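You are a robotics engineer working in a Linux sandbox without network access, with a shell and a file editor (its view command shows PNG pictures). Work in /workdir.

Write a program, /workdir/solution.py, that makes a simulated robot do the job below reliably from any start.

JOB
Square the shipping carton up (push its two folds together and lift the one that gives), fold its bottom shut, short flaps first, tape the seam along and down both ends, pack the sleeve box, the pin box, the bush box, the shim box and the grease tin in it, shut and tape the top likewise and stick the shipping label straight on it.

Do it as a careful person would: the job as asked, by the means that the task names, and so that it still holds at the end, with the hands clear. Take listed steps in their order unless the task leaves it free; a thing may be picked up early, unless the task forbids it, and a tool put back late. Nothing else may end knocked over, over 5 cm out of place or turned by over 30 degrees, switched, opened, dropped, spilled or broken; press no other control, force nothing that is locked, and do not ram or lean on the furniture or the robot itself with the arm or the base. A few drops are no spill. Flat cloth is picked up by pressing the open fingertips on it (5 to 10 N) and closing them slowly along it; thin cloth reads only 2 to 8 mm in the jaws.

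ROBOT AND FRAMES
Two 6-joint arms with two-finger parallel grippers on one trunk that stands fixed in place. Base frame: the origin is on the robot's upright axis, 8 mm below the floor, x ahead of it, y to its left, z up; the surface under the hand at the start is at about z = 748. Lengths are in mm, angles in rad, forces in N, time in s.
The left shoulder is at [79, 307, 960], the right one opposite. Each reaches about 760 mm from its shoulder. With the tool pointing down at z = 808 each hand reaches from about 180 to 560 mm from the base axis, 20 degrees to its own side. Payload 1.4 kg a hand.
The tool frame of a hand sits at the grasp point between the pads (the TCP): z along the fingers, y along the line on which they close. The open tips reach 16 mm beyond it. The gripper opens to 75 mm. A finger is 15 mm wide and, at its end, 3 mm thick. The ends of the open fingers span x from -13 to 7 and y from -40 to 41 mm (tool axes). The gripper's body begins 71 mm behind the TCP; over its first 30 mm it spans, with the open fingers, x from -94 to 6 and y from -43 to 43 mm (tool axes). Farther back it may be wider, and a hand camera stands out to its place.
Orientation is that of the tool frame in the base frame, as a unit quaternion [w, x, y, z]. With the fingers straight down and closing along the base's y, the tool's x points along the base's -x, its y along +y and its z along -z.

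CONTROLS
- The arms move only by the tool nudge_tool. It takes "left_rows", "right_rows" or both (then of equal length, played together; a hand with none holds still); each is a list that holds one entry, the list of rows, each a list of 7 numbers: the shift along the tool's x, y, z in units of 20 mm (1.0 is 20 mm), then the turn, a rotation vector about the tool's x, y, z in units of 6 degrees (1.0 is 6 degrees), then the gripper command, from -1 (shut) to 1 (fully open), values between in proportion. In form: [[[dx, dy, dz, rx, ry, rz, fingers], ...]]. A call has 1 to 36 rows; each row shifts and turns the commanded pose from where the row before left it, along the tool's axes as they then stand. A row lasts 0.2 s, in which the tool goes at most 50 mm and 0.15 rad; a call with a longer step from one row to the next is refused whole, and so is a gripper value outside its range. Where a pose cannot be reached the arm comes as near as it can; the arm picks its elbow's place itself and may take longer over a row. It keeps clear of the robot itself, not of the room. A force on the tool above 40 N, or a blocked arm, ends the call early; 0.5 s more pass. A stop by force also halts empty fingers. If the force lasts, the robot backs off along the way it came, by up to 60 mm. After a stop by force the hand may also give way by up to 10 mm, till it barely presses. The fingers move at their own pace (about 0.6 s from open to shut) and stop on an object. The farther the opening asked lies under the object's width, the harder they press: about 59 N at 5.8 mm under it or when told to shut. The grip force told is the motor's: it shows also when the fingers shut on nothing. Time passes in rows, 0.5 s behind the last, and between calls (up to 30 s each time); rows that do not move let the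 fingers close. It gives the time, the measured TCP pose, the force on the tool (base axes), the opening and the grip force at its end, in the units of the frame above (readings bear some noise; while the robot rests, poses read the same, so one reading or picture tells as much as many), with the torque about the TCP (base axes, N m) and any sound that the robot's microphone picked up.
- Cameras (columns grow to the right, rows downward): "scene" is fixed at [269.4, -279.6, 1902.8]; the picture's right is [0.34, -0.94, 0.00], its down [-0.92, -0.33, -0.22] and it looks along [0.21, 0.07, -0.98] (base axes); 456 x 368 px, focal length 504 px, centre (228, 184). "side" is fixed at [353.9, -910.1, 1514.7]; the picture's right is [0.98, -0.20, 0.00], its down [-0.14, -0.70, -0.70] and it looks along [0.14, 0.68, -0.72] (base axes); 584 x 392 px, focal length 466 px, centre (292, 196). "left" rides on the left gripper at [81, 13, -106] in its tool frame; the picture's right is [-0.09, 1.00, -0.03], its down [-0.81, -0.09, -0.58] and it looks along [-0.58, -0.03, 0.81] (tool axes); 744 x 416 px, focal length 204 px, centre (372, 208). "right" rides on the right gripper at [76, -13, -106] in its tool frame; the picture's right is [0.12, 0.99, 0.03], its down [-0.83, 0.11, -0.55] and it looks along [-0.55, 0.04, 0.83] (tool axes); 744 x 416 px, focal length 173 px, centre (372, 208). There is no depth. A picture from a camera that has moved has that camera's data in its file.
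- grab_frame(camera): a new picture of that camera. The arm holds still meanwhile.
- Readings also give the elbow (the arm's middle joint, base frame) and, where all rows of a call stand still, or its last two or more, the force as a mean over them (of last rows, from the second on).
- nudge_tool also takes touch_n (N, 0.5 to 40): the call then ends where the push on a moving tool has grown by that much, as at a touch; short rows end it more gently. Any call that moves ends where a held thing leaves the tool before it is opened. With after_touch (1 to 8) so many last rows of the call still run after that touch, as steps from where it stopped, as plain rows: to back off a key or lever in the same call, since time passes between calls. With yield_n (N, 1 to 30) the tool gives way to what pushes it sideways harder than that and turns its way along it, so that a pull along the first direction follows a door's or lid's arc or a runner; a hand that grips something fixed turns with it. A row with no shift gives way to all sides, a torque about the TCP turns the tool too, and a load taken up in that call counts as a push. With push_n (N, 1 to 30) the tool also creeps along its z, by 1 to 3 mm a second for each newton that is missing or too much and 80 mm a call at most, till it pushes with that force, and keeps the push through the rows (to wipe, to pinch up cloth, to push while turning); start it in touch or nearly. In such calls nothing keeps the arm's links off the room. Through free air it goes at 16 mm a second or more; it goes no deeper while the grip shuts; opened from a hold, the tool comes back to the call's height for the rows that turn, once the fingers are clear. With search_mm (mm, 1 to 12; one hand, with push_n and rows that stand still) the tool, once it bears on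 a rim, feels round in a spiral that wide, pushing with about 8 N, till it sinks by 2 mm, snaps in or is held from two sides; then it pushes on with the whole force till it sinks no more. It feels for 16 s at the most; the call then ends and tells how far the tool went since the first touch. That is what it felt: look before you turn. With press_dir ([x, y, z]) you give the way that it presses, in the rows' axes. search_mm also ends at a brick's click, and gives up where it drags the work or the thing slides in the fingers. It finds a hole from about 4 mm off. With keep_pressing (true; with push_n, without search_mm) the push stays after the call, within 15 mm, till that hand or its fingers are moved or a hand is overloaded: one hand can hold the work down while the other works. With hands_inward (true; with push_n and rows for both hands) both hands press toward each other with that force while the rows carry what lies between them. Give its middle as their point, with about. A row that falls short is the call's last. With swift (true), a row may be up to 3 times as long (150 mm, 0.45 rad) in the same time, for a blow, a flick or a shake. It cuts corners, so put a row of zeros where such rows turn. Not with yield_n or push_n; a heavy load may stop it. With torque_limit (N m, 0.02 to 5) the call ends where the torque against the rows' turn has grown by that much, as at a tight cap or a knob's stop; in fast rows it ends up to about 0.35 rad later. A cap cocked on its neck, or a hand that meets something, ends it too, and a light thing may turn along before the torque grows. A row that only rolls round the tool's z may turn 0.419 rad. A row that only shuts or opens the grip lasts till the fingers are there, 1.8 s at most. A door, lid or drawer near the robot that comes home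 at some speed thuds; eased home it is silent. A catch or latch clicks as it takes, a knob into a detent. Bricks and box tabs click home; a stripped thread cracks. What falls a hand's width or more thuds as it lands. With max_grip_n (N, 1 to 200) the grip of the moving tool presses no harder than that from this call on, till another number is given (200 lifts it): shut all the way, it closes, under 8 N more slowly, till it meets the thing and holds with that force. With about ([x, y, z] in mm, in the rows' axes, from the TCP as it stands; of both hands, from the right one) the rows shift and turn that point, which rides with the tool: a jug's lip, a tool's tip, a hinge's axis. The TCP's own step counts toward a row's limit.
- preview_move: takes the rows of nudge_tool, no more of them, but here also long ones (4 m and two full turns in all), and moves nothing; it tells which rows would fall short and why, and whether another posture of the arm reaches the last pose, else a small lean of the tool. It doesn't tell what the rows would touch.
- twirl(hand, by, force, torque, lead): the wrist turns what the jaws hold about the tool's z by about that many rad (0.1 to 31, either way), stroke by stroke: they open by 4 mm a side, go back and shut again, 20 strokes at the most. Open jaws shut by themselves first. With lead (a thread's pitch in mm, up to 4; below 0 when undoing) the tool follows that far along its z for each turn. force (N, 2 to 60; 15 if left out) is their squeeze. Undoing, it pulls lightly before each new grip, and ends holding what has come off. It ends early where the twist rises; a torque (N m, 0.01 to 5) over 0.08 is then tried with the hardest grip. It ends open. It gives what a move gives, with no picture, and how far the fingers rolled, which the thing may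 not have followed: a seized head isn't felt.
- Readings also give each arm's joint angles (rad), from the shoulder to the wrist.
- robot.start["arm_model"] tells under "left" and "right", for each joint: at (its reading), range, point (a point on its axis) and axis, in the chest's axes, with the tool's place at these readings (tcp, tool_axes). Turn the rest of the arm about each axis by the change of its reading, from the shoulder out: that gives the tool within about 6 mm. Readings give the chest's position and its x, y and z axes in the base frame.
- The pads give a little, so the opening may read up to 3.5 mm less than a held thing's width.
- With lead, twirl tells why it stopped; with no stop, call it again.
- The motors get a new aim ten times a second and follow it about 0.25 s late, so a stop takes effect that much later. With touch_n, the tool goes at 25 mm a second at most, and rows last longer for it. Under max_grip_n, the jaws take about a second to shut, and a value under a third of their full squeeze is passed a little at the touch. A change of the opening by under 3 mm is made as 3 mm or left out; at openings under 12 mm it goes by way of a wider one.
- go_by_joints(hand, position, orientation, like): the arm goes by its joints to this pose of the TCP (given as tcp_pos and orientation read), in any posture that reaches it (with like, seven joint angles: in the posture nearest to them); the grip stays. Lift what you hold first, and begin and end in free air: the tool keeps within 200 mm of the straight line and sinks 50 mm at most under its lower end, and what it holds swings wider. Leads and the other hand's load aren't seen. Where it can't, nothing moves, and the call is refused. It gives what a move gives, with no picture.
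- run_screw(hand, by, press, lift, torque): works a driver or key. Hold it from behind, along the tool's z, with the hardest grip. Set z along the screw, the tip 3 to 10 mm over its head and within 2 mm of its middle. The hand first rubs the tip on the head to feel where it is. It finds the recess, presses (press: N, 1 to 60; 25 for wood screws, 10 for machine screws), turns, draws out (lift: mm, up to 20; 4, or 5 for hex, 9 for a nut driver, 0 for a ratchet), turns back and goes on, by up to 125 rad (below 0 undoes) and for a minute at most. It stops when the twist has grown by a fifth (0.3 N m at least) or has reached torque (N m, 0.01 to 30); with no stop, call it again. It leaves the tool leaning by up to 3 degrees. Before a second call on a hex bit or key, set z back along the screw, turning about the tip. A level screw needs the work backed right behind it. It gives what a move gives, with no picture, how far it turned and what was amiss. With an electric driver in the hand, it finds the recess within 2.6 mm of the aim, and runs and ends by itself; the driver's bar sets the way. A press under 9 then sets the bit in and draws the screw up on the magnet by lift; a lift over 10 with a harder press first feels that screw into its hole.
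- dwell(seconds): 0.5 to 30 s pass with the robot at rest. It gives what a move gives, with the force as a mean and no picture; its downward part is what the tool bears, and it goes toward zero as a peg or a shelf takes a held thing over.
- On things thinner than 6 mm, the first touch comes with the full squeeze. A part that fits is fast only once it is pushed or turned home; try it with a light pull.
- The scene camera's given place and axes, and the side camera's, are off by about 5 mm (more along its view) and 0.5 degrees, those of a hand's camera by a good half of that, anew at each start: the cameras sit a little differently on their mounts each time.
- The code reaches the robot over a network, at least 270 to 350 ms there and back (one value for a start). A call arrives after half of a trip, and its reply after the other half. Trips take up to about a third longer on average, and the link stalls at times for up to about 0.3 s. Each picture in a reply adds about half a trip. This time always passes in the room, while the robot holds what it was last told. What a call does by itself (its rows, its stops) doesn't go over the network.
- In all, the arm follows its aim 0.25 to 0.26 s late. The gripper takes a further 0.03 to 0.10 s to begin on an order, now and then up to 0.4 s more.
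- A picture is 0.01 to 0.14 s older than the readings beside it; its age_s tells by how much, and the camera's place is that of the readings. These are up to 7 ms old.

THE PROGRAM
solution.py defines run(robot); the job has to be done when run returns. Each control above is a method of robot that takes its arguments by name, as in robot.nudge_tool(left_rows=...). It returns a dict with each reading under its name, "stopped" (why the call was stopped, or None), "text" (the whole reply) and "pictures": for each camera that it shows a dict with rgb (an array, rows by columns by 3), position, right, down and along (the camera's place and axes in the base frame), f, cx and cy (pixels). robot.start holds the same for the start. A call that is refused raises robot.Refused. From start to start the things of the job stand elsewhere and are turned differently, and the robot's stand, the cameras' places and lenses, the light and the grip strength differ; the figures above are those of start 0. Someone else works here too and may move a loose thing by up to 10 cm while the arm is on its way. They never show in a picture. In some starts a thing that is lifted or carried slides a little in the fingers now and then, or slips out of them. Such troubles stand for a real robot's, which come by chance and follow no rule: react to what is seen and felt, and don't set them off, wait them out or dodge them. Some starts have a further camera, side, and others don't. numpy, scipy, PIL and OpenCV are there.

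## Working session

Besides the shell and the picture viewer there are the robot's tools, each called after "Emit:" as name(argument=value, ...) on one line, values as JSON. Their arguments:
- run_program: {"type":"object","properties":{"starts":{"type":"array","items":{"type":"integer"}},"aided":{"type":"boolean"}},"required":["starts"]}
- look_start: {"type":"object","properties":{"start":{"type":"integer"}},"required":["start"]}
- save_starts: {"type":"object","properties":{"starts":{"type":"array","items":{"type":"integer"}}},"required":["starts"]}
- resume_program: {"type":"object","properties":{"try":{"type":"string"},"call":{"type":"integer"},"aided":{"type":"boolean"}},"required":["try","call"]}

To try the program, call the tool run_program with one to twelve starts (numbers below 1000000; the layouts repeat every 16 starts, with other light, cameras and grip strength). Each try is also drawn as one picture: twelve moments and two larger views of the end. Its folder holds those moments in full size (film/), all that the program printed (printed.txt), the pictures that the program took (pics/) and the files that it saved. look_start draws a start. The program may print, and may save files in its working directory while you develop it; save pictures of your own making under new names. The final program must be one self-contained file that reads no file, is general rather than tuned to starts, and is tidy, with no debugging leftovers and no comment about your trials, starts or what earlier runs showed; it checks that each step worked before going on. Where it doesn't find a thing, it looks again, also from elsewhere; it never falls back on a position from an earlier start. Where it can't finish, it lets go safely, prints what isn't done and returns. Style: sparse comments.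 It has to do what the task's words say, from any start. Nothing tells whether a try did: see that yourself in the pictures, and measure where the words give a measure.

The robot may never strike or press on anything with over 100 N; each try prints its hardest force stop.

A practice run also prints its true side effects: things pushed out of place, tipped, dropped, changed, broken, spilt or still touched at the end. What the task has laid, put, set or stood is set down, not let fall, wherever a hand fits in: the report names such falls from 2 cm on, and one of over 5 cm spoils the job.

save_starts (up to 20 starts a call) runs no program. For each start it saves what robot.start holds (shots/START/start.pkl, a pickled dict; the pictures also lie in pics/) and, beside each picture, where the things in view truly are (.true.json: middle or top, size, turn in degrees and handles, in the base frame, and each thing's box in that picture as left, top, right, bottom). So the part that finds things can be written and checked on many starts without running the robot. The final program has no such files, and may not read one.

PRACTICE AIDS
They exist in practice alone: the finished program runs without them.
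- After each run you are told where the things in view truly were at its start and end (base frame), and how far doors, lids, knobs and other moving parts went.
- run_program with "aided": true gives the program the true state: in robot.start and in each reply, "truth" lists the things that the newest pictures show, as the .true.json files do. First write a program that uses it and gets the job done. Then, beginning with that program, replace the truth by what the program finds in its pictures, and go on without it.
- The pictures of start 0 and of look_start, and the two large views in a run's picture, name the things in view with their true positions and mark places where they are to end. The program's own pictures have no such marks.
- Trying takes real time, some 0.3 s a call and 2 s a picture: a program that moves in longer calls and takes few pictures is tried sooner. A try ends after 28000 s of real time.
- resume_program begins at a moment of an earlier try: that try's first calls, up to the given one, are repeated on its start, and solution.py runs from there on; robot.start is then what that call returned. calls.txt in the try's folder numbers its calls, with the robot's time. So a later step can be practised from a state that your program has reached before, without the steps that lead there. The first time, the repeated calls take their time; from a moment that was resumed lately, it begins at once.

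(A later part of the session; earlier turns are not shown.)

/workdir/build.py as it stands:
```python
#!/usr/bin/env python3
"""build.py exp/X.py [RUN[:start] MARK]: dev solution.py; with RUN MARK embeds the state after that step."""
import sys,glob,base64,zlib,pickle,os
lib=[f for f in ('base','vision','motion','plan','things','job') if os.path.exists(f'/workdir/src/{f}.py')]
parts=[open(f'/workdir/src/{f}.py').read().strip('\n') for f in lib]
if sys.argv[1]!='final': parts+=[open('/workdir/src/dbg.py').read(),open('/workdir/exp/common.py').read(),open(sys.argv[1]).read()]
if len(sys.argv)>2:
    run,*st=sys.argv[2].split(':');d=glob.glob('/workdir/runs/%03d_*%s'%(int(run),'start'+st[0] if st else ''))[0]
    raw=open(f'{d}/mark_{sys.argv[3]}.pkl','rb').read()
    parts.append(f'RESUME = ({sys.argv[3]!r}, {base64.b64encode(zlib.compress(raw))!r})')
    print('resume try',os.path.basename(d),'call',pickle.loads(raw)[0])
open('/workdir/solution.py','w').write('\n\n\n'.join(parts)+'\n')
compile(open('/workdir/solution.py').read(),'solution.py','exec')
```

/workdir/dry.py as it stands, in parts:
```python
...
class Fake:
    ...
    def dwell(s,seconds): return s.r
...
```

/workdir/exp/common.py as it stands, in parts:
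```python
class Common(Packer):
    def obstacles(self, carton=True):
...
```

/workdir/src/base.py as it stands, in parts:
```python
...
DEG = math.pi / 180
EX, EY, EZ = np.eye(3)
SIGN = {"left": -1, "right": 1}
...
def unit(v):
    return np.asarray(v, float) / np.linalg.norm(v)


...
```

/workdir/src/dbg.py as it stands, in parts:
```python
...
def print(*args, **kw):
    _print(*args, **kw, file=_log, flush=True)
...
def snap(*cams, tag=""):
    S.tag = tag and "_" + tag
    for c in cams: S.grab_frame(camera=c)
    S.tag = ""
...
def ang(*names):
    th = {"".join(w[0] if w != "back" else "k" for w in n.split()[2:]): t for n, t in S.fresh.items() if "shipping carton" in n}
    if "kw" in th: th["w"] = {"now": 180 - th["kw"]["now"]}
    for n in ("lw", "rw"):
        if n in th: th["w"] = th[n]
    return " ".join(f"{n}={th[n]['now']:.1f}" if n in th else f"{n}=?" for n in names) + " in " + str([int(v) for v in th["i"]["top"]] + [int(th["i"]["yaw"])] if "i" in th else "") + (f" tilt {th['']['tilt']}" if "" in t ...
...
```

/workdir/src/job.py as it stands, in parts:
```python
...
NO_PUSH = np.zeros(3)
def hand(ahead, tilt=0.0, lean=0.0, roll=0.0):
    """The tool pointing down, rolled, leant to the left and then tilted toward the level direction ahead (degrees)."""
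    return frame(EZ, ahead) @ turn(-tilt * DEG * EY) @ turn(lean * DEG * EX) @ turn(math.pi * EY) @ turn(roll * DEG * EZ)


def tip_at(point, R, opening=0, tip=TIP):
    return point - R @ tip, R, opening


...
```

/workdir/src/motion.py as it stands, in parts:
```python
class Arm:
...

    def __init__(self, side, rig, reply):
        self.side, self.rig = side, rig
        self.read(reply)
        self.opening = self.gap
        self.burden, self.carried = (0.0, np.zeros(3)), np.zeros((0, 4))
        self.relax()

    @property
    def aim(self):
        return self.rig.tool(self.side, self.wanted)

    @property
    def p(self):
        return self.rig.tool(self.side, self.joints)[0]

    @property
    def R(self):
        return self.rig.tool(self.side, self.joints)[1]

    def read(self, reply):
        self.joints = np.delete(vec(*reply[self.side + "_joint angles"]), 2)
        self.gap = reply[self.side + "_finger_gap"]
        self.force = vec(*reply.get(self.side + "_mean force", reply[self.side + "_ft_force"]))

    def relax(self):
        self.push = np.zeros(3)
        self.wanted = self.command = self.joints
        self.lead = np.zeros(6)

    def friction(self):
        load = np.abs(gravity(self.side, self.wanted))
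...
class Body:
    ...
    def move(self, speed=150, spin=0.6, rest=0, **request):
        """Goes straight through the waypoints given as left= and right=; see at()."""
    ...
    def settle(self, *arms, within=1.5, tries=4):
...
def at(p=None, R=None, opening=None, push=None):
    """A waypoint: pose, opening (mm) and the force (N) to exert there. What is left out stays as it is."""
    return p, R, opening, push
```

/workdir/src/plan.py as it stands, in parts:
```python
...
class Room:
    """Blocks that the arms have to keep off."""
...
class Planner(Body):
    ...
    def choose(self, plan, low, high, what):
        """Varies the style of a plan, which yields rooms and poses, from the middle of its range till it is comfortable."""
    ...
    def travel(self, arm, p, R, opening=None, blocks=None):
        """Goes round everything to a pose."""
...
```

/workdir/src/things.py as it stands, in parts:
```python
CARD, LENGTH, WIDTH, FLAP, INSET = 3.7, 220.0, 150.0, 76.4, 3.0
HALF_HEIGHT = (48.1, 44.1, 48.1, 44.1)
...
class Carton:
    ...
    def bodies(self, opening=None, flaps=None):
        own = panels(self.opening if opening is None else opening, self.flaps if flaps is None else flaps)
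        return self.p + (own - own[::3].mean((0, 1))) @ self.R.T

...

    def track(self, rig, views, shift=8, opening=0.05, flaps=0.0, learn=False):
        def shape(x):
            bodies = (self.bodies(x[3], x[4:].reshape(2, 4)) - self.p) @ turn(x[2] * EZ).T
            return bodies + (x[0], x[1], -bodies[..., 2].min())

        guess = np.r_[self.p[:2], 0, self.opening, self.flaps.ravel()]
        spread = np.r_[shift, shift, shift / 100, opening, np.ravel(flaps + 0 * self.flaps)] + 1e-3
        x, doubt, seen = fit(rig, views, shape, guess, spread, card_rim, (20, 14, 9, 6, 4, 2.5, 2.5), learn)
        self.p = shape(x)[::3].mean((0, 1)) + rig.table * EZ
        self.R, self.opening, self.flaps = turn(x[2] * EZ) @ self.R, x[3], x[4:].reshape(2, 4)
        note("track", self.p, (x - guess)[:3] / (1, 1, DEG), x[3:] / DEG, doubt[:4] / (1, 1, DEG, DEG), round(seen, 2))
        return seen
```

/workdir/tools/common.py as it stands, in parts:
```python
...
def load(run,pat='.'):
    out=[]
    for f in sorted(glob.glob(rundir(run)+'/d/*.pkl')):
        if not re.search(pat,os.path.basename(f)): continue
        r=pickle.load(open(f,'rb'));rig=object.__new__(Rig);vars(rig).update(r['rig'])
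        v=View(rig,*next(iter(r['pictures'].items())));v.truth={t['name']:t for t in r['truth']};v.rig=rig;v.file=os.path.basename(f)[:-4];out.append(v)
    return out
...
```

View /workdir/start0/pics/000_side.png

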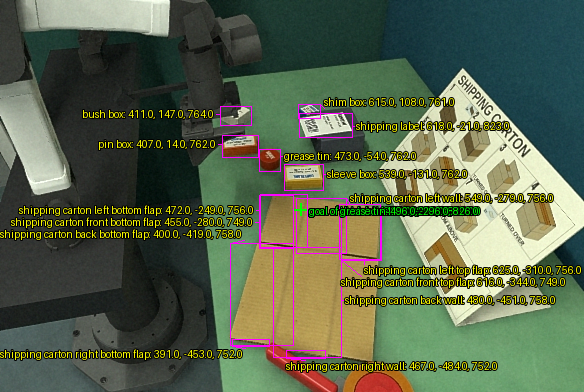

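View /workdir/runs/051_start6/film.png

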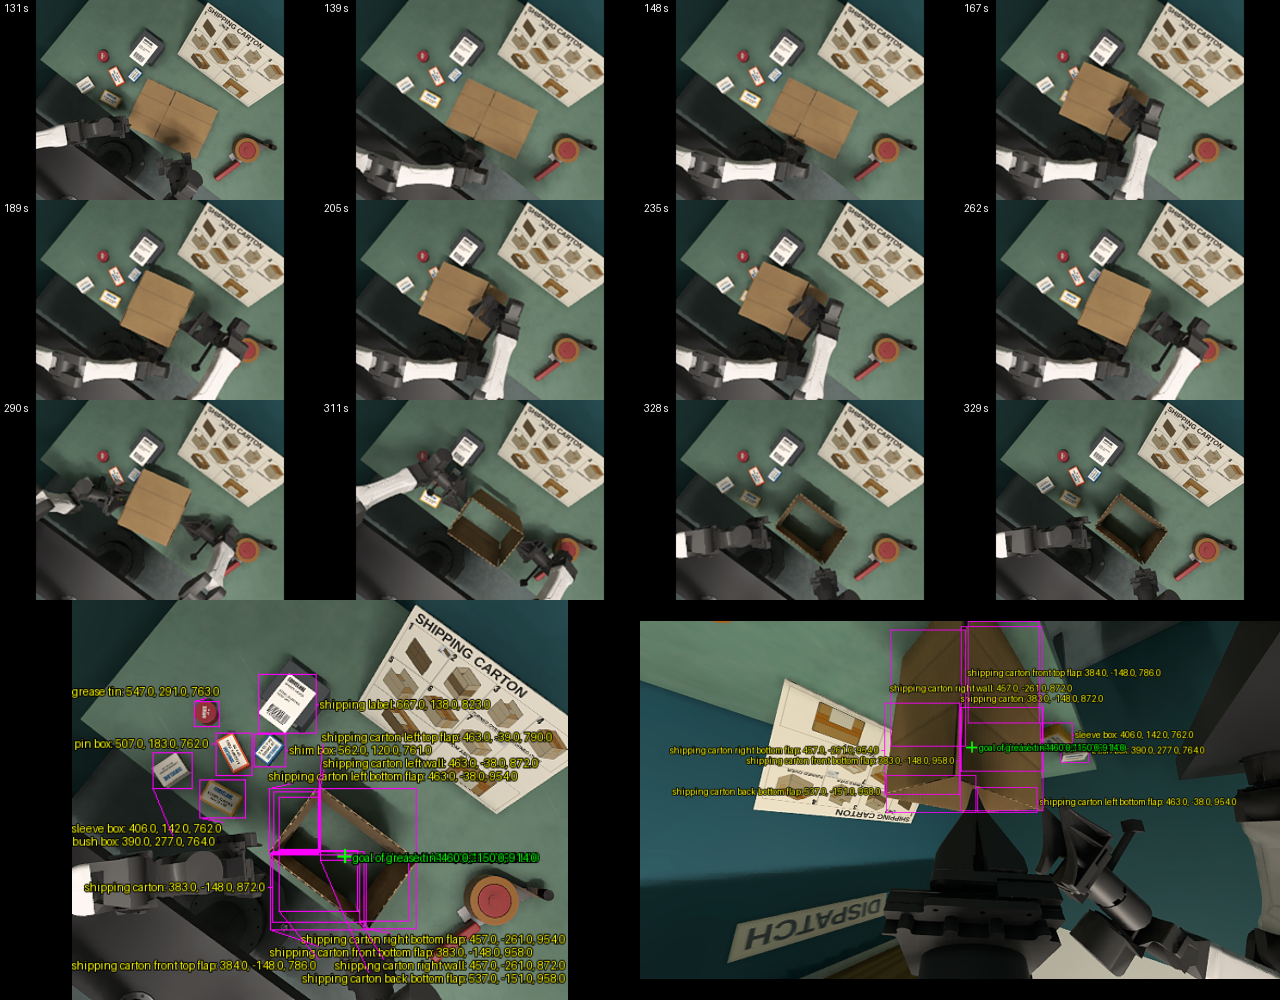

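```bash
cd /workdir && ./lg 51; python3 -c "
import json,glob
d={}
for f in glob.glob('shots/6/pics/*.true.json'):
    for t in json.load(open(f))['things']: d[t['name']]=t
for t in d.values(): print(t)
"; ls runs/034*/d
```

```text
square the carton [ 19.1  33.6  -4.1 -25.5  43.5 -13.   -1.7] 1.0 13 
w=135.0 in [451, -68, 826, -80] tilt 0
w=91.1 in [451, -68, 827, -80] tilt 0
w=78.6 in [451, -68, 827, -80] tilt 0
0 w=85.1 in [451, -68, 827, -80] tilt 0
0 w=88.3 in [451, -67, 827, -79] tilt 0
0 w=90.0 in [451, -67, 827, -79] tilt 0
25 w=92.1 in [451, -66, 827, -79] tilt 0
100 w=92.3 in [451, -66, 827, -79] tilt 0
w=92.3 in [451, -66, 827, -79] tilt 0
look [ 41.3  37.  -28.5 213.3] 1.0 12 
look [-50.  50.   0. 210.] 1.0 0 
track [491.7 -56.8 828.1] [ 5.8 18.7  0.4] [92.5 -0.  -0.  -0.  -0.   0.   0.  -0.   0. ] [1.9 1.8 0.3 0.2] 0.43
w=92.3 in [451, -66, 827, -79] tilt 0
== square call 94 t 274
turn the carton [36.2 72.2 53.1  0.  70. ] 0.57 899 0.57 2r J4 | 0.60 3r J5 | 0.60 0r J5
[-2.5 -1.6  0.3] [-2.8  1.2 -0.4] [array([-11.5,   0.9,   2.4]), array([-12.4,  -3.5,  -0.4])] w=92.6 in [450, -69, 827, -79] tilt 0
[-2.1 -1.7 -0.8] [-2.4  2.   5.5] [array([-11.1,  -0.2,   4.2]), array([-13. ,  -2.7,  -0.3])] w=89.9 in  tilt 3
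[-10.4  -1.5  -8.3] [-4.4  2.7  2.2] [array([-11.4,   0.3,   8.7]), array([-12.5,  -3.7,   3.6])] w=85.1 in [440, -72, 883, -79] tilt 18
[-9.6 -1.8 -5.8] [-3.5  1.1 -0.3] [array([-11.6,   1.4,  10.9]), array([-12.3,  -2.9,   7.8])] w=87.3 in [441, -90, 914, -81] tilt 32
[-5.  -1.8  5.2] [-2.   0.5  1.9] [array([-12. ,   1.6,  10.6]), array([-10.9,  -3. ,  10.2])] w=89.8 in [446, -107, 943, -84] tilt 45
[-3.6 -1.   7.1] [-2.7  1.5  0.5] [array([-10.4,   1.4,  11.7]), array([-8.3, -2.5, 12.8])] w=89.9 in [450, -121, 953, -87] tilt 59
[-1.3 -0.6  6.9] [-3.2  2.2 -3.6] [array([-8.3,  0.8, 12.9]), array([-5.2, -2.2, 12.1])] w=90.0 in [455, -135, 949, -90] tilt 74
[-0.9  0.1  5.5] [-3.7  3.1 -2.6] [array([-7.1,  1.1, 11.7]), array([-1. , -1.9, 13.2])] w=90.0 in [460, -150, 935, -92] tilt 89
[-0.3  0.   6.2] [-3.8  2.5  0.4] [array([-5.4,  2. , 11.4]), array([-0.1, -2.5, 12.2])] w=90.2 in [460, -150, 918, -92] tilt 90
look [ 45.  45.   0. 210.] 1.0 0 
look [-50.  50.   0. 210.] 1.0 0 
track [ 458.2 -149.9  873.9] [-1.8  0.1 -1.8] [90.7 -0.   0.  -0.  -0.   0.   0.  -0.   0. ] [1.8 1.8 0.3 0.4] 0.3
w=90.4 ftf=1.2 ktf=? in [460, -150, 914, -91] tilt 90 {'name': 'shipping carton', 'centre': [383.0, -148.0, 872.0], 'size': [220.0, 96.0, 4.0], 'yaw': -91.0, 'tilt': 90, 'foot_top_z': [824.0, 920.0]}
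== stand call 119 t 328
{'name': 'shipping carton', 'centre': [510.0, -92.0, 750.0], 'size': [220.0, 96.0, 4.0], 'yaw': -80.0, 'tilt': 0, 'foot_top_z': [748.0, 751.0], 'box': [179, 198, 264, 218]}
{'name': 'sleeve box', 'centre': [406.0, 142.0, 762.0], 'size': [87.0, 53.0, 28.0], 'yaw': -83.0, 'tilt': 0, 'foot_top_z': [748.0, 776.0], 'box': [284, 156, 346, 198]}
{'name': 'shipping carton inside', 'top': [469.0, -99.0, 826.0], 'size': [208.0, 138.0], 'yaw': -80.0}
{'name': 'pin box', 'centre': [507.0, 183.0, 762.0], 'size': [87.0, 44.0, 28.0], 'yaw': 64.0, 'tilt': 0, 'foot_top_z': [748.0, 776.0], 'box': [323, 204, 372, 240]}
{'name': 'bush box', 'centre': [390.0, 277.0, 764.0], 'size': [67.0, 53.0, 32.0], 'yaw': 160.0, 'tilt': 0, 'foot_top_z': [748.0, 780.0], 'box': [374, 138, 419, 189]}
{'name': 'shim box', 'centre': [563.0, 117.0, 761.0], 'size': [61.0, 44.0, 26.0], 'yaw': 174.0, 'tilt': 0, 'foot_top_z': [748.0, 774.0], 'box': [308, 230, 333, 258]}
{'name': 'grease tin', 'centre': [547.0, 291.0, 763.0], 'size': [52.0, 52.0, 31.0], 'yaw': 33.0, 'tilt': 0, 'foot_top_z': [748.0, 779.0], 'box': [389, 220, 412, 248]}
{'name': 'shipping label', 'centre': [667.0, 138.0, 823.0], 'size': [76.0, 114.0, 0.0], 'yaw': -92.0, 'tilt': 0, 'foot_top_z': [822.0, 824.0], 'box': [314, 280, 352, 310]}
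{'name': 'shipping carton left bottom flap', 'centre': [423.0, -72.0, 756.0], 'handles': [[398.0, -101.0, 757.0]], 'moves': 'turns', 'axis': [0.18, -0.98, 0.03], 'pivot': [461.0, -65.0, 756.0], 'now': 0.0, 'shut_open': [90.0, 0.0], 'box': [149, 165, 250, 220]}
{'name': 'shipping carton front bottom flap', 'centre': [426.0, -107.0, 750.0], 'handles': [[390.0, -78.0, 750.0]], 'moves': 'turns', 'axis': [-0.18, 0.98, 0.0], 'pivot': [463.0, -100.0, 750.0], 'now': 0.0, 'shut_open': [90.0, 0.0], 'box': [119, 162, 250, 217]}
{'name': 'shipping carton left wall', 'centre': [504.0, -57.0, 756.0], 'moves': 'turns', 'axis': [-0.98, -0.18, 0.0], 'pivot': [518.0, -131.0, 757.0], 'now': 2.0, 'shut_open': [90.0, 0.0], 'box': [182, 201, 263, 251]}
{'name': 'shipping carton back bottom flap', 'centre': [453.0, -255.0, 759.0], 'handles': [[430.0, -295.0, 759.0]], 'moves': 'turns', 'axis': [0.18, -0.98, 0.0], 'pivot': [490.0, -248.0, 759.0], 'now': 0.0, 'shut_open': [90.0, 0.0], 'box': [48, 185, 179, 241]}
{'name': 'shipping carton right bottom flap', 'centre': [463.0, -289.0, 752.0], 'handles': [[429.0, -270.0, 752.0]], 'moves': 'turns', 'axis': [-0.18, 0.98, -0.03], 'pivot': [501.0, -282.0, 752.0], 'now': -0.0, 'shut_open': [90.0, 0.0]}
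{'name': 'shipping carton back wall', 'centre': [538.0, -239.0, 759.0], 'moves': 'turns', 'axis': [-0.98, -0.18, 0.0], 'pivot': [558.0, -347.0, 757.0], 'now': 178.0, 'shut_open': [90.0, 0.0], 'box': [89, 218, 215, 271]}
{'name': 'shipping carton left top flap', 'centre': [585.0, -42.0, 756.0], 'handles': [[614.0, -37.0, 756.0]], 'moves': 'turns', 'axis': [-0.18, 0.98, -0.03], 'pivot': [548.0, -49.0, 756.0], 'now': 0.0, 'shut_open': [90.0, 0.0]}
{'name': 'shipping carton front top flap', 'centre': [595.0, -76.0, 750.0], 'handles': [[625.0, -70.0, 750.0]], 'moves': 'turns', 'axis': [0.18, -0.98, 0.0], 'pivot': [558.0, -83.0, 750.0], 'now': 0.0, 'shut_open': [90.0, 0.0]}
0052_right.pkl
0054_right.pkl
0057_right.pkl
0060_left.pkl
0062_left.pkl
0064_left.pkl
0066_left.pkl
0068_left.pkl
0070_left.pkl
0072_left.pkl
0074_left.pkl
0076_left.pkl
0078_left.pkl
```

```bash
cd /workdir && python3 - <<'E'
import re
s=open('src/things.py').read()
s=s.replace('''    def track(self''','''    @property
    def upper(self):
        return int(self.R[2, 1] > 0)

    def hinge(self, toward):
        """The number, crease middle and outward direction of the upper flap that faces this way."""
        walls = self.bodies()[::3]
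        k = int(np.argmax((walls[:, 1] - walls[:, 0]) @ toward))
        return k, walls[k].mean(0) + HALF_HEIGHT[k] * EZ, unit(walls[k, 1] - walls[k, 0])

    def on_flap(self, toward, angle, radius, off=0.0):
        _, middle, out = self.hinge(toward)
        c, s = math.cos(angle * DEG), math.sin(angle * DEG)
        return middle + radius * (c * EZ - s * out) + (CARD / 2 + off) * (s * EZ + c * out)

    def track(self''')
open('src/things.py','w').write(s)
E
cat > exp/g1.py <<'E'
class Job(Common):
    def shorts(self):
        carton, left, right = self.carton, self.left, self.right
        u = carton.R[:, 0] * np.sign(-carton.R[1, 0]); ahead = np.cross(EZ, u)
        others = self.obstacles(False)
        ks = [carton.hinge(s * u)[0] for s in (-1, 1)]
        room = Room(others + [b for i, b in enumerate(carton.bodies()) if i not in [3 * k + 1 + carton.upper for k in ks]])
        def hands(angle, style, off=0):
            return {side: tip_at(carton.on_flap(s * u, angle, 55, off + 4), hand(ahead, tilt, s * lean, -s * roll))
                    for (side, s), (tilt, lean, roll) in zip(SIGN.items(), np.reshape(style, (2, 3)))}
        style = self.choose(lambda *style: ((room, hands(a, style, off)) for a, off in ((130, 0), (0, 15), (70, 0))), (-10, 20, 60) * 2, (40, 40, 120) * 2, "fold the short flaps")
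        for arm in (left, right):
            self.travel(arm, *hands(0, style, 20)[arm.side])
        self.move(**hands(0, style, 6), speed=40); self.settle(left, right)
        names = ("lbf", "rbf", "fbf", "kbf", "w")
        for top in (30, 60, 90, 120, 135):
            path = [hands(a, style) for a in np.linspace(max(0, top - 30) if top < 135 else 120, top, 4)]
            self.move(**{side: [p[side] for p in path] for side in SIGN}, speed=40, rest=3)
            print(top, ang(*names), left.p - left.aim[0], right.p - right.aim[0], left.force, right.force)
        snap("scene")
        S.dwell(seconds=5); print(ang(*names))
        path = [hands(a, style) for a in (120, 100, 80, 60)]
        self.move(**{side: [p[side] for p in path] for side in SIGN}, speed=40, rest=3)
        print(ang(*names))
        self.move(**hands(50, style, 30)); print(ang(*names))
        carton.flaps[carton.upper, ks] = 85 * DEG
        snap("scene", "left", "right")
    def longs(self):
        carton, left, right = self.carton, self.left, self.right
        u = carton.R[:, 0] * np.sign(-carton.R[1, 0]); ahead = np.cross(EZ, u)
        others = self.obstacles(False)
        ks = [carton.hinge(s * ahead)[0] for s in (-1, 1)]
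        room = Room(others + [b for i, b in enumerate(carton.bodies()) if i not in [3 * k + 1 + carton.upper for k in ks]])
        def hands(angle, style, off=0):
            return {side: tip_at(carton.on_flap(s * ahead, angle, 55, off + 3), hand(ahead, tilt, s * lean, -s * roll))
                    for (side, s), (tilt, lean, roll) in zip(SIGN.items(), np.reshape(style, (2, 3)))}
        full = Room(self.obstacles())
        style = self.choose(lambda *style: ((r, hands(a, style, off)) for r, a, off in ((room, 95, 0), (full, 0, 12))), (0, 35, 70, -30, 35, 70), (40, 65, 110, 20, 65, 110), "fold the long flaps")
        for arm in (left, right):
            self.travel(arm, *hands(0, style, 20)[arm.side])
        self.move(**hands(0, style, 8), speed=40); self.settle(left, right)
        names = ("lbf", "rbf", "fbf", "kbf", "w")
        for top in (30, 60, 90):
            path = [hands(a, style) for a in np.linspace(top - 30, top, 4)]
            self.move(**{side: [p[side] for p in path] for side in SIGN}, speed=40, rest=3)
            print(top, ang(*names), left.p - left.aim[0], right.p - right.aim[0], left.force, right.force)
        for f in (2, 5):
            self.move(left=at(push=-f * EZ), right=at(push=-f * EZ), rest=3)
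            print(f, ang(*names), left.p - left.aim[0], right.p - right.aim[0], left.force, right.force)
        snap("scene", "left", "right")
        S.dwell(seconds=20); print(ang(*names))
        self.move(left=at(push=NO_PUSH), right=at(push=NO_PUSH))
        path = [hands(a, style) for a in (80, 60, 40, 25)]
        self.move(**{side: [p[side] for p in path] for side in SIGN}, speed=40, rest=3)
        print(ang(*names))
        self.move(**hands(25, style, 30)); print(ang(*names))
        carton.flaps[carton.upper, ks] = 48 * DEG
        snap("scene", "left", "right")
STEPS = ["shorts", "longs"]
E
./build.py exp/g1.py 51 stand && ./dry.py 6 v
```

```text
resume try 051_start6 call 119
dry 21 calls 54 s
fold the short flaps [11.  29.6 79.5  9.6 28.8 84. ] 1.0 159 
30 lbf=? rbf=? fbf=? kbf=? w=? in  [0. 0. 0.] [0. 0. 0.] [ 0.4  0.3 -0.2] [-0.4 -0.4  0.4]
60 lbf=? rbf=? fbf=? kbf=? w=? in  [0. 0. 0.] [0. 0. 0.] [ 0.4  0.3 -0.2] [-0.4 -0.4  0.4]
90 lbf=? rbf=? fbf=? kbf=? w=? in  [0. 0. 0.] [0. 0. 0.] [ 0.4  0.3 -0.2] [-0.4 -0.4  0.4]
120 lbf=? rbf=? fbf=? kbf=? w=? in  [0. 0. 0.] [0. 0. 0.] [ 0.4  0.3 -0.2] [-0.4 -0.4  0.4]
135 lbf=? rbf=? fbf=? kbf=? w=? in  [0. 0. 0.] [0. 0. 0.] [ 0.4  0.3 -0.2] [-0.4 -0.4  0.4]
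lbf=? rbf=? fbf=? kbf=? w=? in 
lbf=? rbf=? fbf=? kbf=? w=? in 
lbf=? rbf=? fbf=? kbf=? w=? in 
== shorts call 134 t 28
fold the long flaps [ 10.1  58.2 102.7   3.3  47.1 104.8] 0.7 899 0.70 1r ball[2, 6, -20]@[544, -179, 1000] | 0.71 1r J4 | 0.85 0 arms
30 lbf=? rbf=? fbf=? kbf=? w=? in  [0. 0. 0.] [0. 0. 0.] [ 0.4  0.3 -0.2] [-0.4 -0.4  0.4]
60 lbf=? rbf=? fbf=? kbf=? w=? in  [0. 0. 0.] [0. 0. 0.] [ 0.4  0.3 -0.2] [-0.4 -0.4  0.4]
90 lbf=? rbf=? fbf=? kbf=? w=? in  [0. 0. 0.] [0. 0. 0.] [ 0.4  0.3 -0.2] [-0.4 -0.4  0.4]
2 lbf=? rbf=? fbf=? kbf=? w=? in  [0. 0. 0.] [0. 0. 0.] [ 0.4  0.3 -0.2] [-0.4 -0.4  0.4]
5 lbf=? rbf=? fbf=? kbf=? w=? in  [0. 0. 0.] [0. 0. 0.] [ 0.4  0.3 -0.2] [-0.4 -0.4  0.4]
lbf=? rbf=? fbf=? kbf=? w=? in 
lbf=? rbf=? fbf=? kbf=? w=? in 
lbf=? rbf=? fbf=? kbf=? w=? in 
== longs call 152 t 54

== longs call 152 t 54
```

Emit:
resume_program(try="051_start6", call=119, aided=true)

```text
start 6: the program ran to its end; ended at 426 s after 40 calls; force stops 0; side effects: order carton back bottom is still touched; order carton front bottom is still touched; picture: runs/052_start6/film.png
truly, at the start (base frame, mm): shipping carton middle [510.0, -92.0, 750.0], turned -80.0 degrees; sleeve box middle [406.0, 142.0, 762.0], turned -83.0 degrees; shipping carton inside top [469.0, -99.0, 826.0], turned -80.0 degrees; pin box middle [507.0, 183.0, 762.0], turned 64.0 degrees; bush box middle [390.0, 277.0, 764.0], turned 160.0 degrees; shim box middle [563.0, 117.0, 761.0], turned 174.0 degrees; grease tin middle [547.0, 291.0, 763.0], turned 33.0 degrees; shipping label middle [667.0, 138.0, 823.0], turned -92.0 degrees; shipping carton left bottom flap middle [423.0, -72.0, 756.0], turned to 0.0 degrees (shut 90.0, open 0.0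); shipping carton front bottom flap middle [426.0, -107.0, 750.0], turned to 0.0 degrees (shut 90.0, open 0.0); shipping carton left wall middle [504.0, -57.0, 756.0], turned to 2.0 degrees (shut 90.0, open 0.0); shipping carton back bottom flap middle [453.0, -255.0, 759.0], turned to 0.0 degrees (shut 90.0, open 0.0); shipping carton right bottom flap middle [463.0, -289.0, 752.0], turned to -0.0 degrees (shut 90.0, open 0.0); shipping carton back wall middle [538.0, -239.0, 759.0], turned to 178.0 degrees (shut 90.0, open 0.0); shipping carton left top flap middle [585.0, -42.0, 756.0], turned to 0.0 degrees (shut 90.0, open 0.0); shipping carton front top flap middle [595.0, -76.0, 750.0], turned to 0.0 degrees (shut 90.0, open 0.0)
truly, at the end (base frame, mm): shipping carton middle [384.0, -141.0, 872.0], turned -98.0 degrees; sleeve box middle [406.0, 142.0, 762.0], turned -83.0 degrees; shipping carton inside top [460.0, -152.0, 915.0], turned -98.0 degrees; pin box middle [507.0, 183.0, 762.0], turned 64.0 degrees; bush box middle [390.0, 277.0, 764.0], turned 160.0 degrees; shim box middle [562.0, 120.0, 761.0], turned 177.0 degrees; grease tin middle [547.0, 291.0, 763.0], turned 33.0 degrees; shipping label middle [667.0, 138.0, 823.0], turned -92.0 degrees; shipping carton front bottom flap middle [384.0, -141.0, 958.0], turned to 1.6 degrees (shut 90.0, open 0.0); shipping carton back bottom flap middle [534.0, -163.0, 960.0], turned to 2.0 degrees (shut 90.0, open 0.0); shipping carton back wall middle [536.0, -164.0, 873.0], turned to 90.1 degrees (shut 90.0, open 0.0); shipping carton left bottom flap middle [471.0, -77.0, 930.0], turned to 70.0 degrees (shut 90.0, open 0.0); shipping carton right bottom flap middle [448.0, -227.0, 930.0], turned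 to 70.6 degrees (shut 90.0, open 0.0); shipping carton left wall middle [476.0, -42.0, 873.0], turned to 89.9 degrees (shut 90.0, open 0.0); shipping carton right wall middle [444.0, -263.0, 873.0], turned to 89.9 degrees (shut 90.0, open 0.0); shipping carton front top flap middle [386.0, -141.0, 786.0], turned to 1.1 degrees (shut 90.0, open 0.0)
truly, parts that move: shipping carton left bottom flap turns from 90 (shut) to 0 (open) degrees: 0 at the start, 0 to 118.3 on the way, 70 at the end; shipping carton front bottom flap turns from 90 (shut) to 0 (open) degrees: 0 at the start, 0 to 9.8 on the way, 1.6 at the end; shipping carton left wall turns from 90 (shut) to 0 (open) degrees: 2 at the start, 2 to 92.6 on the way, 89.9 at the end; shipping carton back bottom flap turns from 90 (shut) to 0 (open) degrees: 0 at the start, 0 to 9.7 on the way, 2 at the end; shipping carton right bottom flap turns from 90 (shut) to 0 (open) degrees: -0 at the start, -0 to 119 on the way, 70.6 at the end; shipping carton back wall turns from 90 (shut) to 0 (open) degrees: 178 at the start, 45 to 178 on the way, 90.1 at the end; shipping carton left top flap turns from 90 (shut) to 0 (open) degrees: 0 at the start, 0 to 1.4 on the way, 1.3 at the end; shipping carton front top flap turns from 90 (shut) to 0 (open) degrees: 0 at the start, -6.5 to 1.2 on the way, 1.1 at the end
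```

```bash
cd /workdir && ./lg; ./tx; GAMMA=0.7 ./mont.py last . 3 0.7
```

```text
fold the short flaps [11.  29.6 79.5  9.6 28.8 84. ] 1.0 159 
30 lbf=12.8 rbf=13.2 fbf=-0.0 kbf=0.0 w=90.2 in [461, -149, 914, -92] tilt 90 [ 5.1 17.6 -1.3] [  1.1 -17.    0.9] [-7.   9.3 -3.1] [ 5.7 -4.8  3. ]
60 lbf=21.4 rbf=34.8 fbf=-0.0 kbf=0.0 w=90.2 in [461, -149, 914, -92] tilt 90 [11.3 35.4  2.2] [  4.6 -22.8   5.4] [-0.3  8.   3.2] [ 3.7 -5.9  3.2]
90 lbf=71.8 rbf=68.6 fbf=-0.0 kbf=0.0 w=90.2 in [464, -149, 914, -92] tilt 90 [12.  22.1  8.3] [  8.  -16.9   9.4] [2.1 2.4 7.3] [-1.1 -3.5  6.5]
120 lbf=95.9 rbf=106.5 fbf=-0.0 kbf=0.0 w=90.2 in [463, -150, 914, -92] tilt 90 [13.4  6.6 24.7] [ 8.8  1.3 10.9] [ 3.8 -1.2  4.8] [0.3 0.3 5.2]
135 lbf=118.3 rbf=118.5 fbf=-0.0 kbf=0.0 w=90.2 in [463, -150, 914, -92] tilt 90 [ 7.8 -9.6 14.3] [ 6.6  9.6 10.3] [ 5.  -5.1  3.1] [-0.3  1.7  4.4]
lbf=118.3 rbf=119.0 fbf=-0.0 kbf=0.0 w=90.2 in [463, -150, 914, -92] tilt 90
lbf=70.0 rbf=70.7 fbf=-0.0 kbf=0.0 w=90.1 in [462, -149, 914, -92] tilt 90
lbf=70.0 rbf=70.7 fbf=-0.0 kbf=0.0 w=90.1 in [462, -149, 914, -92] tilt 90
== shorts call 138 t 369
fold the long flaps [ 10.1  58.2 102.7   3.3  47.1 104.8] 0.7 899 0.70 1r ball[2, 6, -20]@[544, -179, 1000] | 0.71 1r J4 | 0.85 0 arms
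30 lbf=70.1 rbf=70.8 fbf=8.0 kbf=7.7 w=90.0 in [463, -153, 914, -93] tilt 90 [-22.3  -1.    4.5] [24.8 -4.8  7.3] [-10.2   7.3   1.5] [10.2 -1.8  2. ]
60 lbf=70.3 rbf=70.9 fbf=8.2 kbf=8.1 w=89.9 in [469, -160, 914, -94] tilt 90 [-37.8  -6.8  23. ] [ 50.7 -11.3  26.2] [-14.2   9.7   7.4] [14.1 -2.8  4.2]
90 lbf=70.7 rbf=71.0 fbf=8.4 kbf=8.3 w=89.9 in [479, -165, 914, -93] tilt 90 [-38.9 -13.7  47.8] [ 70.8 -15.9  51.6] [-13.1   9.7  14.1] [13.8 -3.6  7. ]
2 lbf=70.8 rbf=71.1 fbf=8.5 kbf=8.4 w=89.9 in [479, -165, 914, -93] tilt 90 [-38.9 -13.8  46.8] [ 70.9 -16.2  51.4] [-11.9   9.   16. ] [11.7 -2.9  7. ]
5 lbf=71.0 rbf=71.3 fbf=8.5 kbf=8.4 w=89.9 in [480, -165, 913, -93] tilt 90 [-38.6 -14.3  45.3] [ 71.9 -16.3  49.7] [-12.1   8.9  19.3] [12.6 -2.8 10.2]
lbf=73.3 rbf=73.4 fbf=9.7 kbf=9.6 w=89.9 in [481, -166, 913, -93] tilt 90
lbf=73.7 rbf=73.8 fbf=9.6 kbf=9.5 w=89.9 in [464, -157, 914, -98] tilt 90
lbf=70.0 rbf=70.7 fbf=1.6 kbf=1.8 w=89.9 in [460, -152, 915, -98] tilt 90
== longs call 159 t 425
/workdir/runs/052_start6 10
```

View /workdir/v/m.png

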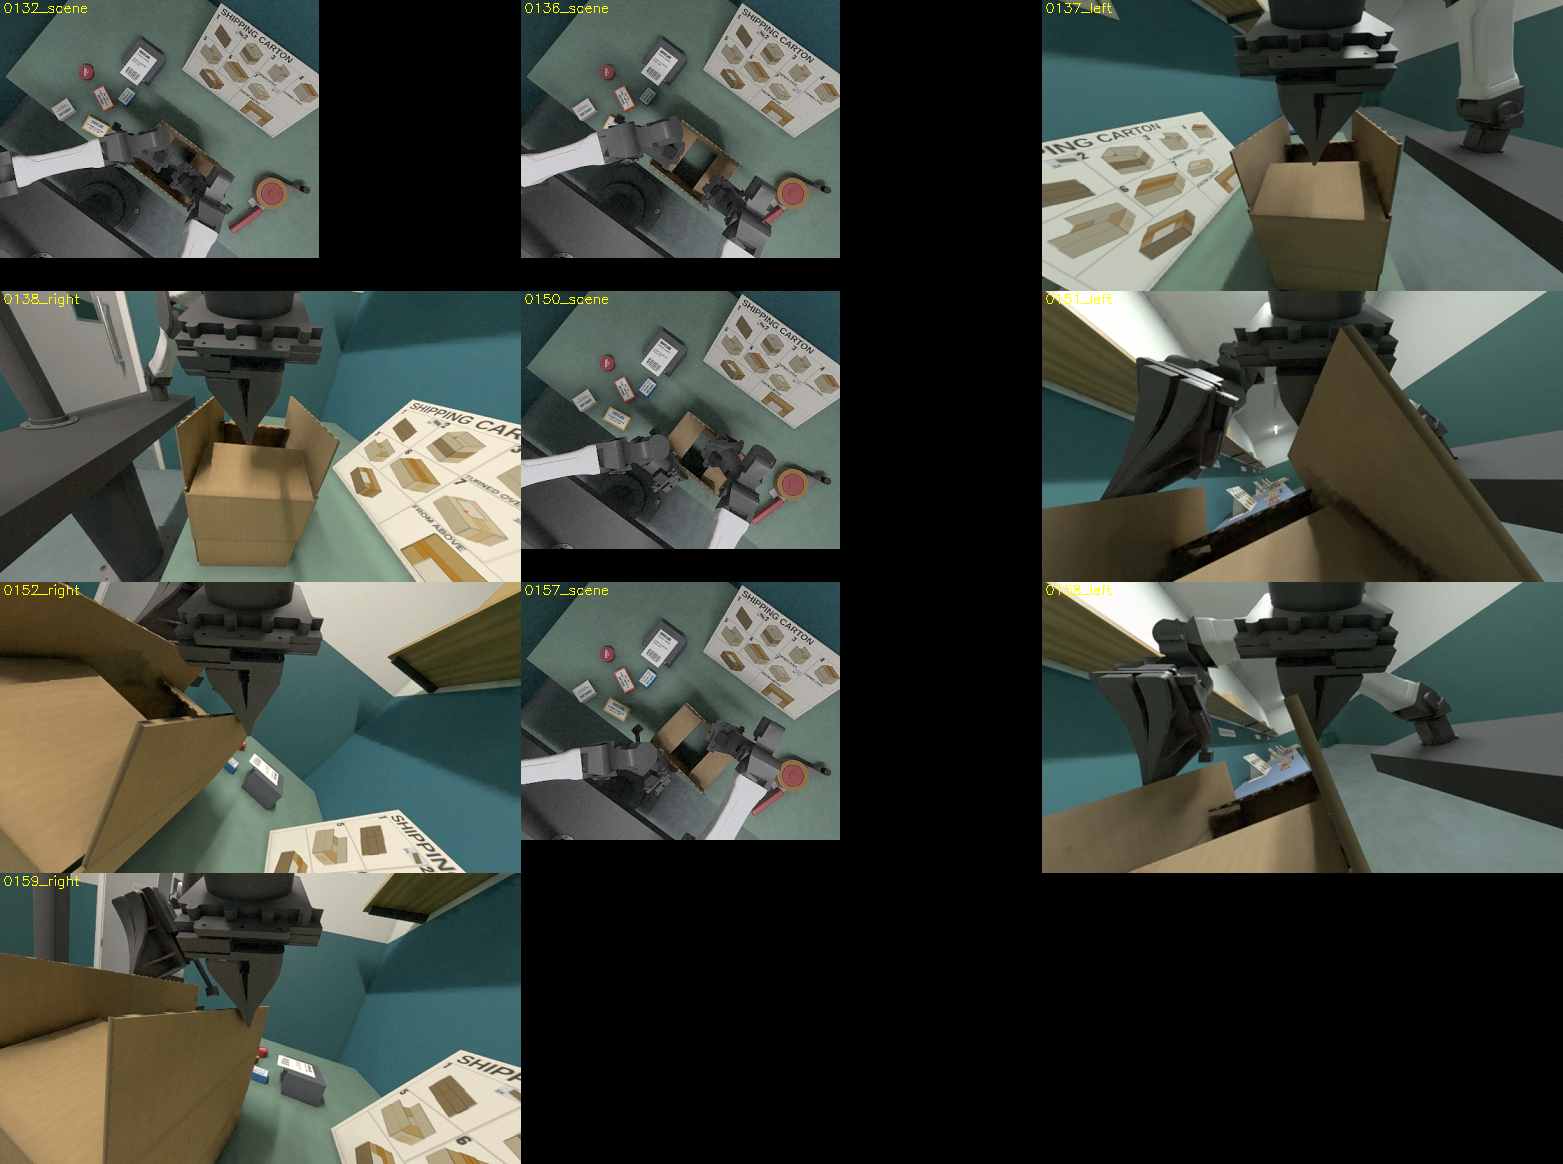

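```bash
cd /workdir
python3 - <<'E'
s=open('exp/g1.py').read()
a=s.index("        def hands(angle, style, off=0):"); b=s.index("    def longs")
s=s[:a]+'''        def hands(angle, style, off=0, force=0):
            return {side: (*tip_at(carton.on_flap(s * u, angle, 58, off + 4), hand(ahead, tilt, s * lean, -s * roll)),
                           force * (carton.on_flap(s * u, angle, 0) - carton.on_flap(s * u, angle, 0, 1)))
                    for (side, s), (tilt, lean, roll) in zip(SIGN.items(), np.reshape(style, (2, 3)))}
        style = self.choose(lambda *style: ((room, hands(a, style, off)) for a, off in ((145, 0), (0, 15), (90, 0))), (-10, 15, 60) * 2, (40, 32, 120) * 2, "fold the short flaps")
        for arm in (left, right):
            self.travel(arm, *hands(0, style, 20)[arm.side][:3])
        self.move(**hands(0, style, 6), speed=40); self.settle(left, right)
        names = ("lbf", "rbf", "fbf", "kbf", "w")
        last = 0
        for top in (10, 30, 60, 90, 120, 135, 145, 150):
            path = [hands(a, style, 0, 4 * (a > 0)) for a in np.linspace(last, top, 4)]; last = top
            self.move(**{side: [p[side] for p in path] for side in SIGN}, speed=40, rest=3)
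            print(top, ang(*names), left.p - left.aim[0], right.p - right.aim[0], left.force, right.force)
        S.dwell(seconds=3); print(ang(*names))
        path = [hands(a, style) for a in (135, 120, 100, 80, 60)]
        self.move(**{side: [p[side] for p in path] for side in SIGN}, speed=40, rest=3)
        print(ang(*names))
        self.move(**hands(50, style, 30)); print(ang(*names))
        carton.flaps[carton.upper, ks] = 90 * DEG
'''+s[b:]
s=s.replace('STEPS = ["shorts", "longs"]','STEPS = ["shorts"]')
open('exp/g1.py','w').write(s)
E
./build.py exp/g1.py 51 stand && ./dry.py 6
```

```text
resume try 051_start6 call 119
dry 13 calls 34 s
fold the short flaps [12.1 27.4 75.1  6.8 29.2 87.5] 0.63 899 0.63 0r ball[-4, 12, -44]@[437, -246, 927] | 0.63 2 arms | 0.64 0l ball[-4, 12, -44]@[463, -51, 929]
== shorts call 133 t 34
```

Emit:
resume_program(try="051_start6", call=119, aided=true)

```text
start 6: the program ran to its end; ended at 371 s after 16 calls; force stops 0; side effects: none; picture: runs/053_start6/film.png
truly, at the start (base frame, mm): shipping carton middle [510.0, -92.0, 750.0], turned -80.0 degrees; sleeve box middle [406.0, 142.0, 762.0], turned -83.0 degrees; shipping carton inside top [469.0, -99.0, 826.0], turned -80.0 degrees; pin box middle [507.0, 183.0, 762.0], turned 64.0 degrees; bush box middle [390.0, 277.0, 764.0], turned 160.0 degrees; shim box middle [563.0, 117.0, 761.0], turned 174.0 degrees; grease tin middle [547.0, 291.0, 763.0], turned 33.0 degrees; shipping label middle [667.0, 138.0, 823.0], turned -92.0 degrees; shipping carton left bottom flap middle [423.0, -72.0, 756.0], turned to 0.0 degrees (shut 90.0, open 0.0); shipping carton front bottom flap middle [426.0, -107.0, 750.0], turned to 0.0 degrees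 (shut 90.0, open 0.0); shipping carton left wall middle [504.0, -57.0, 756.0], turned to 2.0 degrees (shut 90.0, open 0.0); shipping carton back bottom flap middle [453.0, -255.0, 759.0], turned to 0.0 degrees (shut 90.0, open 0.0); shipping carton right bottom flap middle [463.0, -289.0, 752.0], turned to -0.0 degrees (shut 90.0, open 0.0); shipping carton back wall middle [538.0, -239.0, 759.0], turned to 178.0 degrees (shut 90.0, open 0.0); shipping carton left top flap middle [585.0, -42.0, 756.0], turned to 0.0 degrees (shut 90.0, open 0.0); shipping carton front top flap middle [595.0, -76.0, 750.0], turned to 0.0 degrees (shut 90.0, open 0.0)
truly, at the end (base frame, mm): shipping carton middle [383.0, -146.0, 872.0], turned -92.0 degrees; sleeve box middle [406.0, 142.0, 762.0], turned -83.0 degrees; shipping carton inside top [460.0, -149.0, 914.0], turned -92.0 degrees; pin box middle [507.0, 183.0, 762.0], turned 64.0 degrees; bush box middle [390.0, 277.0, 764.0], turned 160.0 degrees; shim box middle [562.0, 120.0, 761.0], turned 177.0 degrees; grease tin middle [547.0, 291.0, 763.0], turned 33.0 degrees; shipping label middle [667.0, 138.0, 823.0], turned -92.0 degrees; shipping carton left bottom flap middle [462.0, -77.0, 916.0], turned to 89.7 degrees (shut 90.0, open 0.0); shipping carton right bottom flap middle [458.0, -224.0, 916.0], turned to 90.6 degrees (shut 90.0, open 0.0); shipping carton left wall middle [464.0, -39.0, 872.0], turned to 88.7 degrees (shut 90.0, open 0.0); shipping carton front bottom flap middle [383.0, -146.0, 958.0], turned to -0.0 degrees (shut 90.0, open 0.0); shipping carton right wall middle [456.0, -262.0, 872.0], turned to 88.7 degrees (shut 90.0, open 0.0); shipping carton back bottom flap middle [537.0, -155.0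, 958.0], turned to 0.0 degrees (shut 90.0, open 0.0); shipping carton back wall middle [537.0, -155.0, 872.0], turned to 91.3 degrees (shut 90.0, open 0.0); shipping carton left top flap middle [464.0, -39.0, 790.0], turned to 1.3 degrees (shut 90.0, open 0.0)
truly, parts that move: shipping carton left bottom flap turns from 90 (shut) to 0 (open) degrees: 0 at the start, 0 to 151.2 on the way, 89.7 at the end; shipping carton front bottom flap turns from 90 (shut) to 0 (open) degrees: 0 at the start, 0 to 0 on the way, -0 at the end; shipping carton left wall turns from 90 (shut) to 0 (open) degrees: 2 at the start, 2 to 90.4 on the way, 88.7 at the end; shipping carton back bottom flap turns from 90 (shut) to 0 (open) degrees: 0 at the start, 0 to 0 on the way, 0 at the end; shipping carton right bottom flap turns from 90 (shut) to 0 (open) degrees: -0 at the start, -0 to 151 on the way, 90.6 at the end; shipping carton back wall turns from 90 (shut) to 0 (open) degrees: 178 at the start, 89.6 to 178 on the way, 91.3 at the end; shipping carton left top flap turns from 90 (shut) to 0 (open) degrees: 0 at the start, 0 to 1.4 on the way, 1.3 at the end; shipping carton front top flap turns from 90 (shut) to 0 (open) degrees: 0 at the start, 0 to 1.2 on the way, 1.2 at the end
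```

```bash
cd /workdir && ./lg; ./tx
```

```text
fold the short flaps [12.1 27.4 75.1  6.8 29.2 87.5] 0.63 899 0.63 0r ball[-4, 12, -44]@[437, -246, 927] | 0.63 2 arms | 0.64 0l ball[-4, 12, -44]@[463, -51, 929]
10 lbf=12.0 rbf=12.9 fbf=-0.0 kbf=0.0 w=89.0 in [460, -150, 914, -92] tilt 90 [ 1.8 -2.6  0.5] [-1.1  1.   1.7] [-6.4  9.3 -2.9] [ 5.2 -5.   2.5]
30 lbf=24.0 rbf=29.3 fbf=-0.0 kbf=0.0 w=89.0 in [460, -150, 914, -92] tilt 90 [ 1.6  8.1 -5.9] [-1.4 -1.9 -0.9] [-6.7 11.2 -2. ] [ 3.  -5.1  1.9]
60 lbf=56.8 rbf=56.9 fbf=-0.0 kbf=0.0 w=88.9 in [459, -150, 914, -92] tilt 90 [ 2.5  8.5 -5.4] [-0.5 -4.  -1.8] [-4.2  8.2  1.3] [ 4.3 -3.1  4.1]
90 lbf=105.6 rbf=88.6 fbf=-0.0 kbf=0.0 w=88.9 in [459, -150, 914, -92] tilt 90 [ -1.4  11.3 -11. ] [ 0.2 -6.1 -0.5] [ 5.  -3.2  6.3] [ 0.3 -1.6  5.2]
120 lbf=139.2 rbf=125.3 fbf=-0.0 kbf=0.0 w=88.9 in [459, -150, 914, -92] tilt 90 [ -6.4   7.9 -16.7] [-3.9 -4.9 -6.3] [ 4.8 -7.3  1.6] [0.3 2.2 4.4]
135 lbf=151.2 rbf=139.7 fbf=-0.0 kbf=? w=88.9 in [459, -150, 914, -92] tilt 90 [ -5.5   9.6 -12.9] [-3.9 -5.  -5.6] [ 3.5 -6.4  1.7] [0.9 2.5 3.4]
145 lbf=150.1 rbf=148.7 fbf=-0.0 kbf=? w=88.9 in [459, -150, 914, -92] tilt 90 [-4.9  2.5 -4.8] [-3.2 -5.6 -4. ] [ 2.1 -7.   1.6] [0.4 2.8 3.4]
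150 lbf=149.3 rbf=151.0 fbf=-0.0 kbf=? w=88.7 in [460, -149, 914, -92] tilt 90 [-4.4 -0.8 -2.4] [-2.9 -3.9 -1.8] [ 4.6 -9.9  2.7] [2. 4. 6.]
lbf=149.3 rbf=150.9 fbf=-0.0 kbf=? w=88.7 in [460, -149, 914, -92] tilt 90
lbf=89.7 rbf=90.6 fbf=-0.0 kbf=0.0 w=88.7 in [460, -149, 914, -92] tilt 90
lbf=89.7 rbf=90.6 fbf=-0.0 kbf=0.0 w=88.7 in [460, -149, 914, -92] tilt 90
== shorts call 135 t 371
```

```bash
cd /workdir
python3 - <<'E'
s=open('exp/g1.py').read()
s=s.replace('''        def hands(angle, style, off=0):
            return {side: tip_at(carton.on_flap(s * ahead, angle, 55, off + 3), hand(ahead, tilt, s * lean, -s * roll))
''','''        def hands(angle, style, off=0, force=0):
            return {side: (*tip_at(carton.on_flap(s * ahead, angle, 55, off + 3), hand(ahead, tilt, s * lean, -s * roll)),
                           force * (carton.on_flap(s * ahead, angle, 0) - carton.on_flap(s * ahead, angle, 0, 1)))
''').replace("self.travel(arm, *hands(0, style, 20)[arm.side])","self.travel(arm, *hands(0, style, 20)[arm.side][:3])")
s=s.replace("path = [hands(a, style) for a in np.linspace(top - 30, top, 4)]","path = [hands(a, style, 0, 5 * (a > 0)) for a in np.linspace(top - 30, top, 4)]")
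s=s.replace("for f in (2, 5):","for f in (8,):").replace("seconds=20","seconds=4")
s=s.replace('STEPS = ["shorts"]','STEPS = ["shorts", "longs"]')
open('exp/g1.py','w').write(s)
E
./build.py exp/g1.py 53 shorts && ./dry.py 6
```

```text
resume try 053_start6 call 135
dry 10 calls 25 s
fold the long flaps [ 10.1  58.2 102.7   3.3  47.1 104.8] 0.7 899 0.70 1r ball[2, 6, -20]@[544, -179, 1000] | 0.71 1r J4 | 0.85 0 arms
== longs call 152 t 25
```

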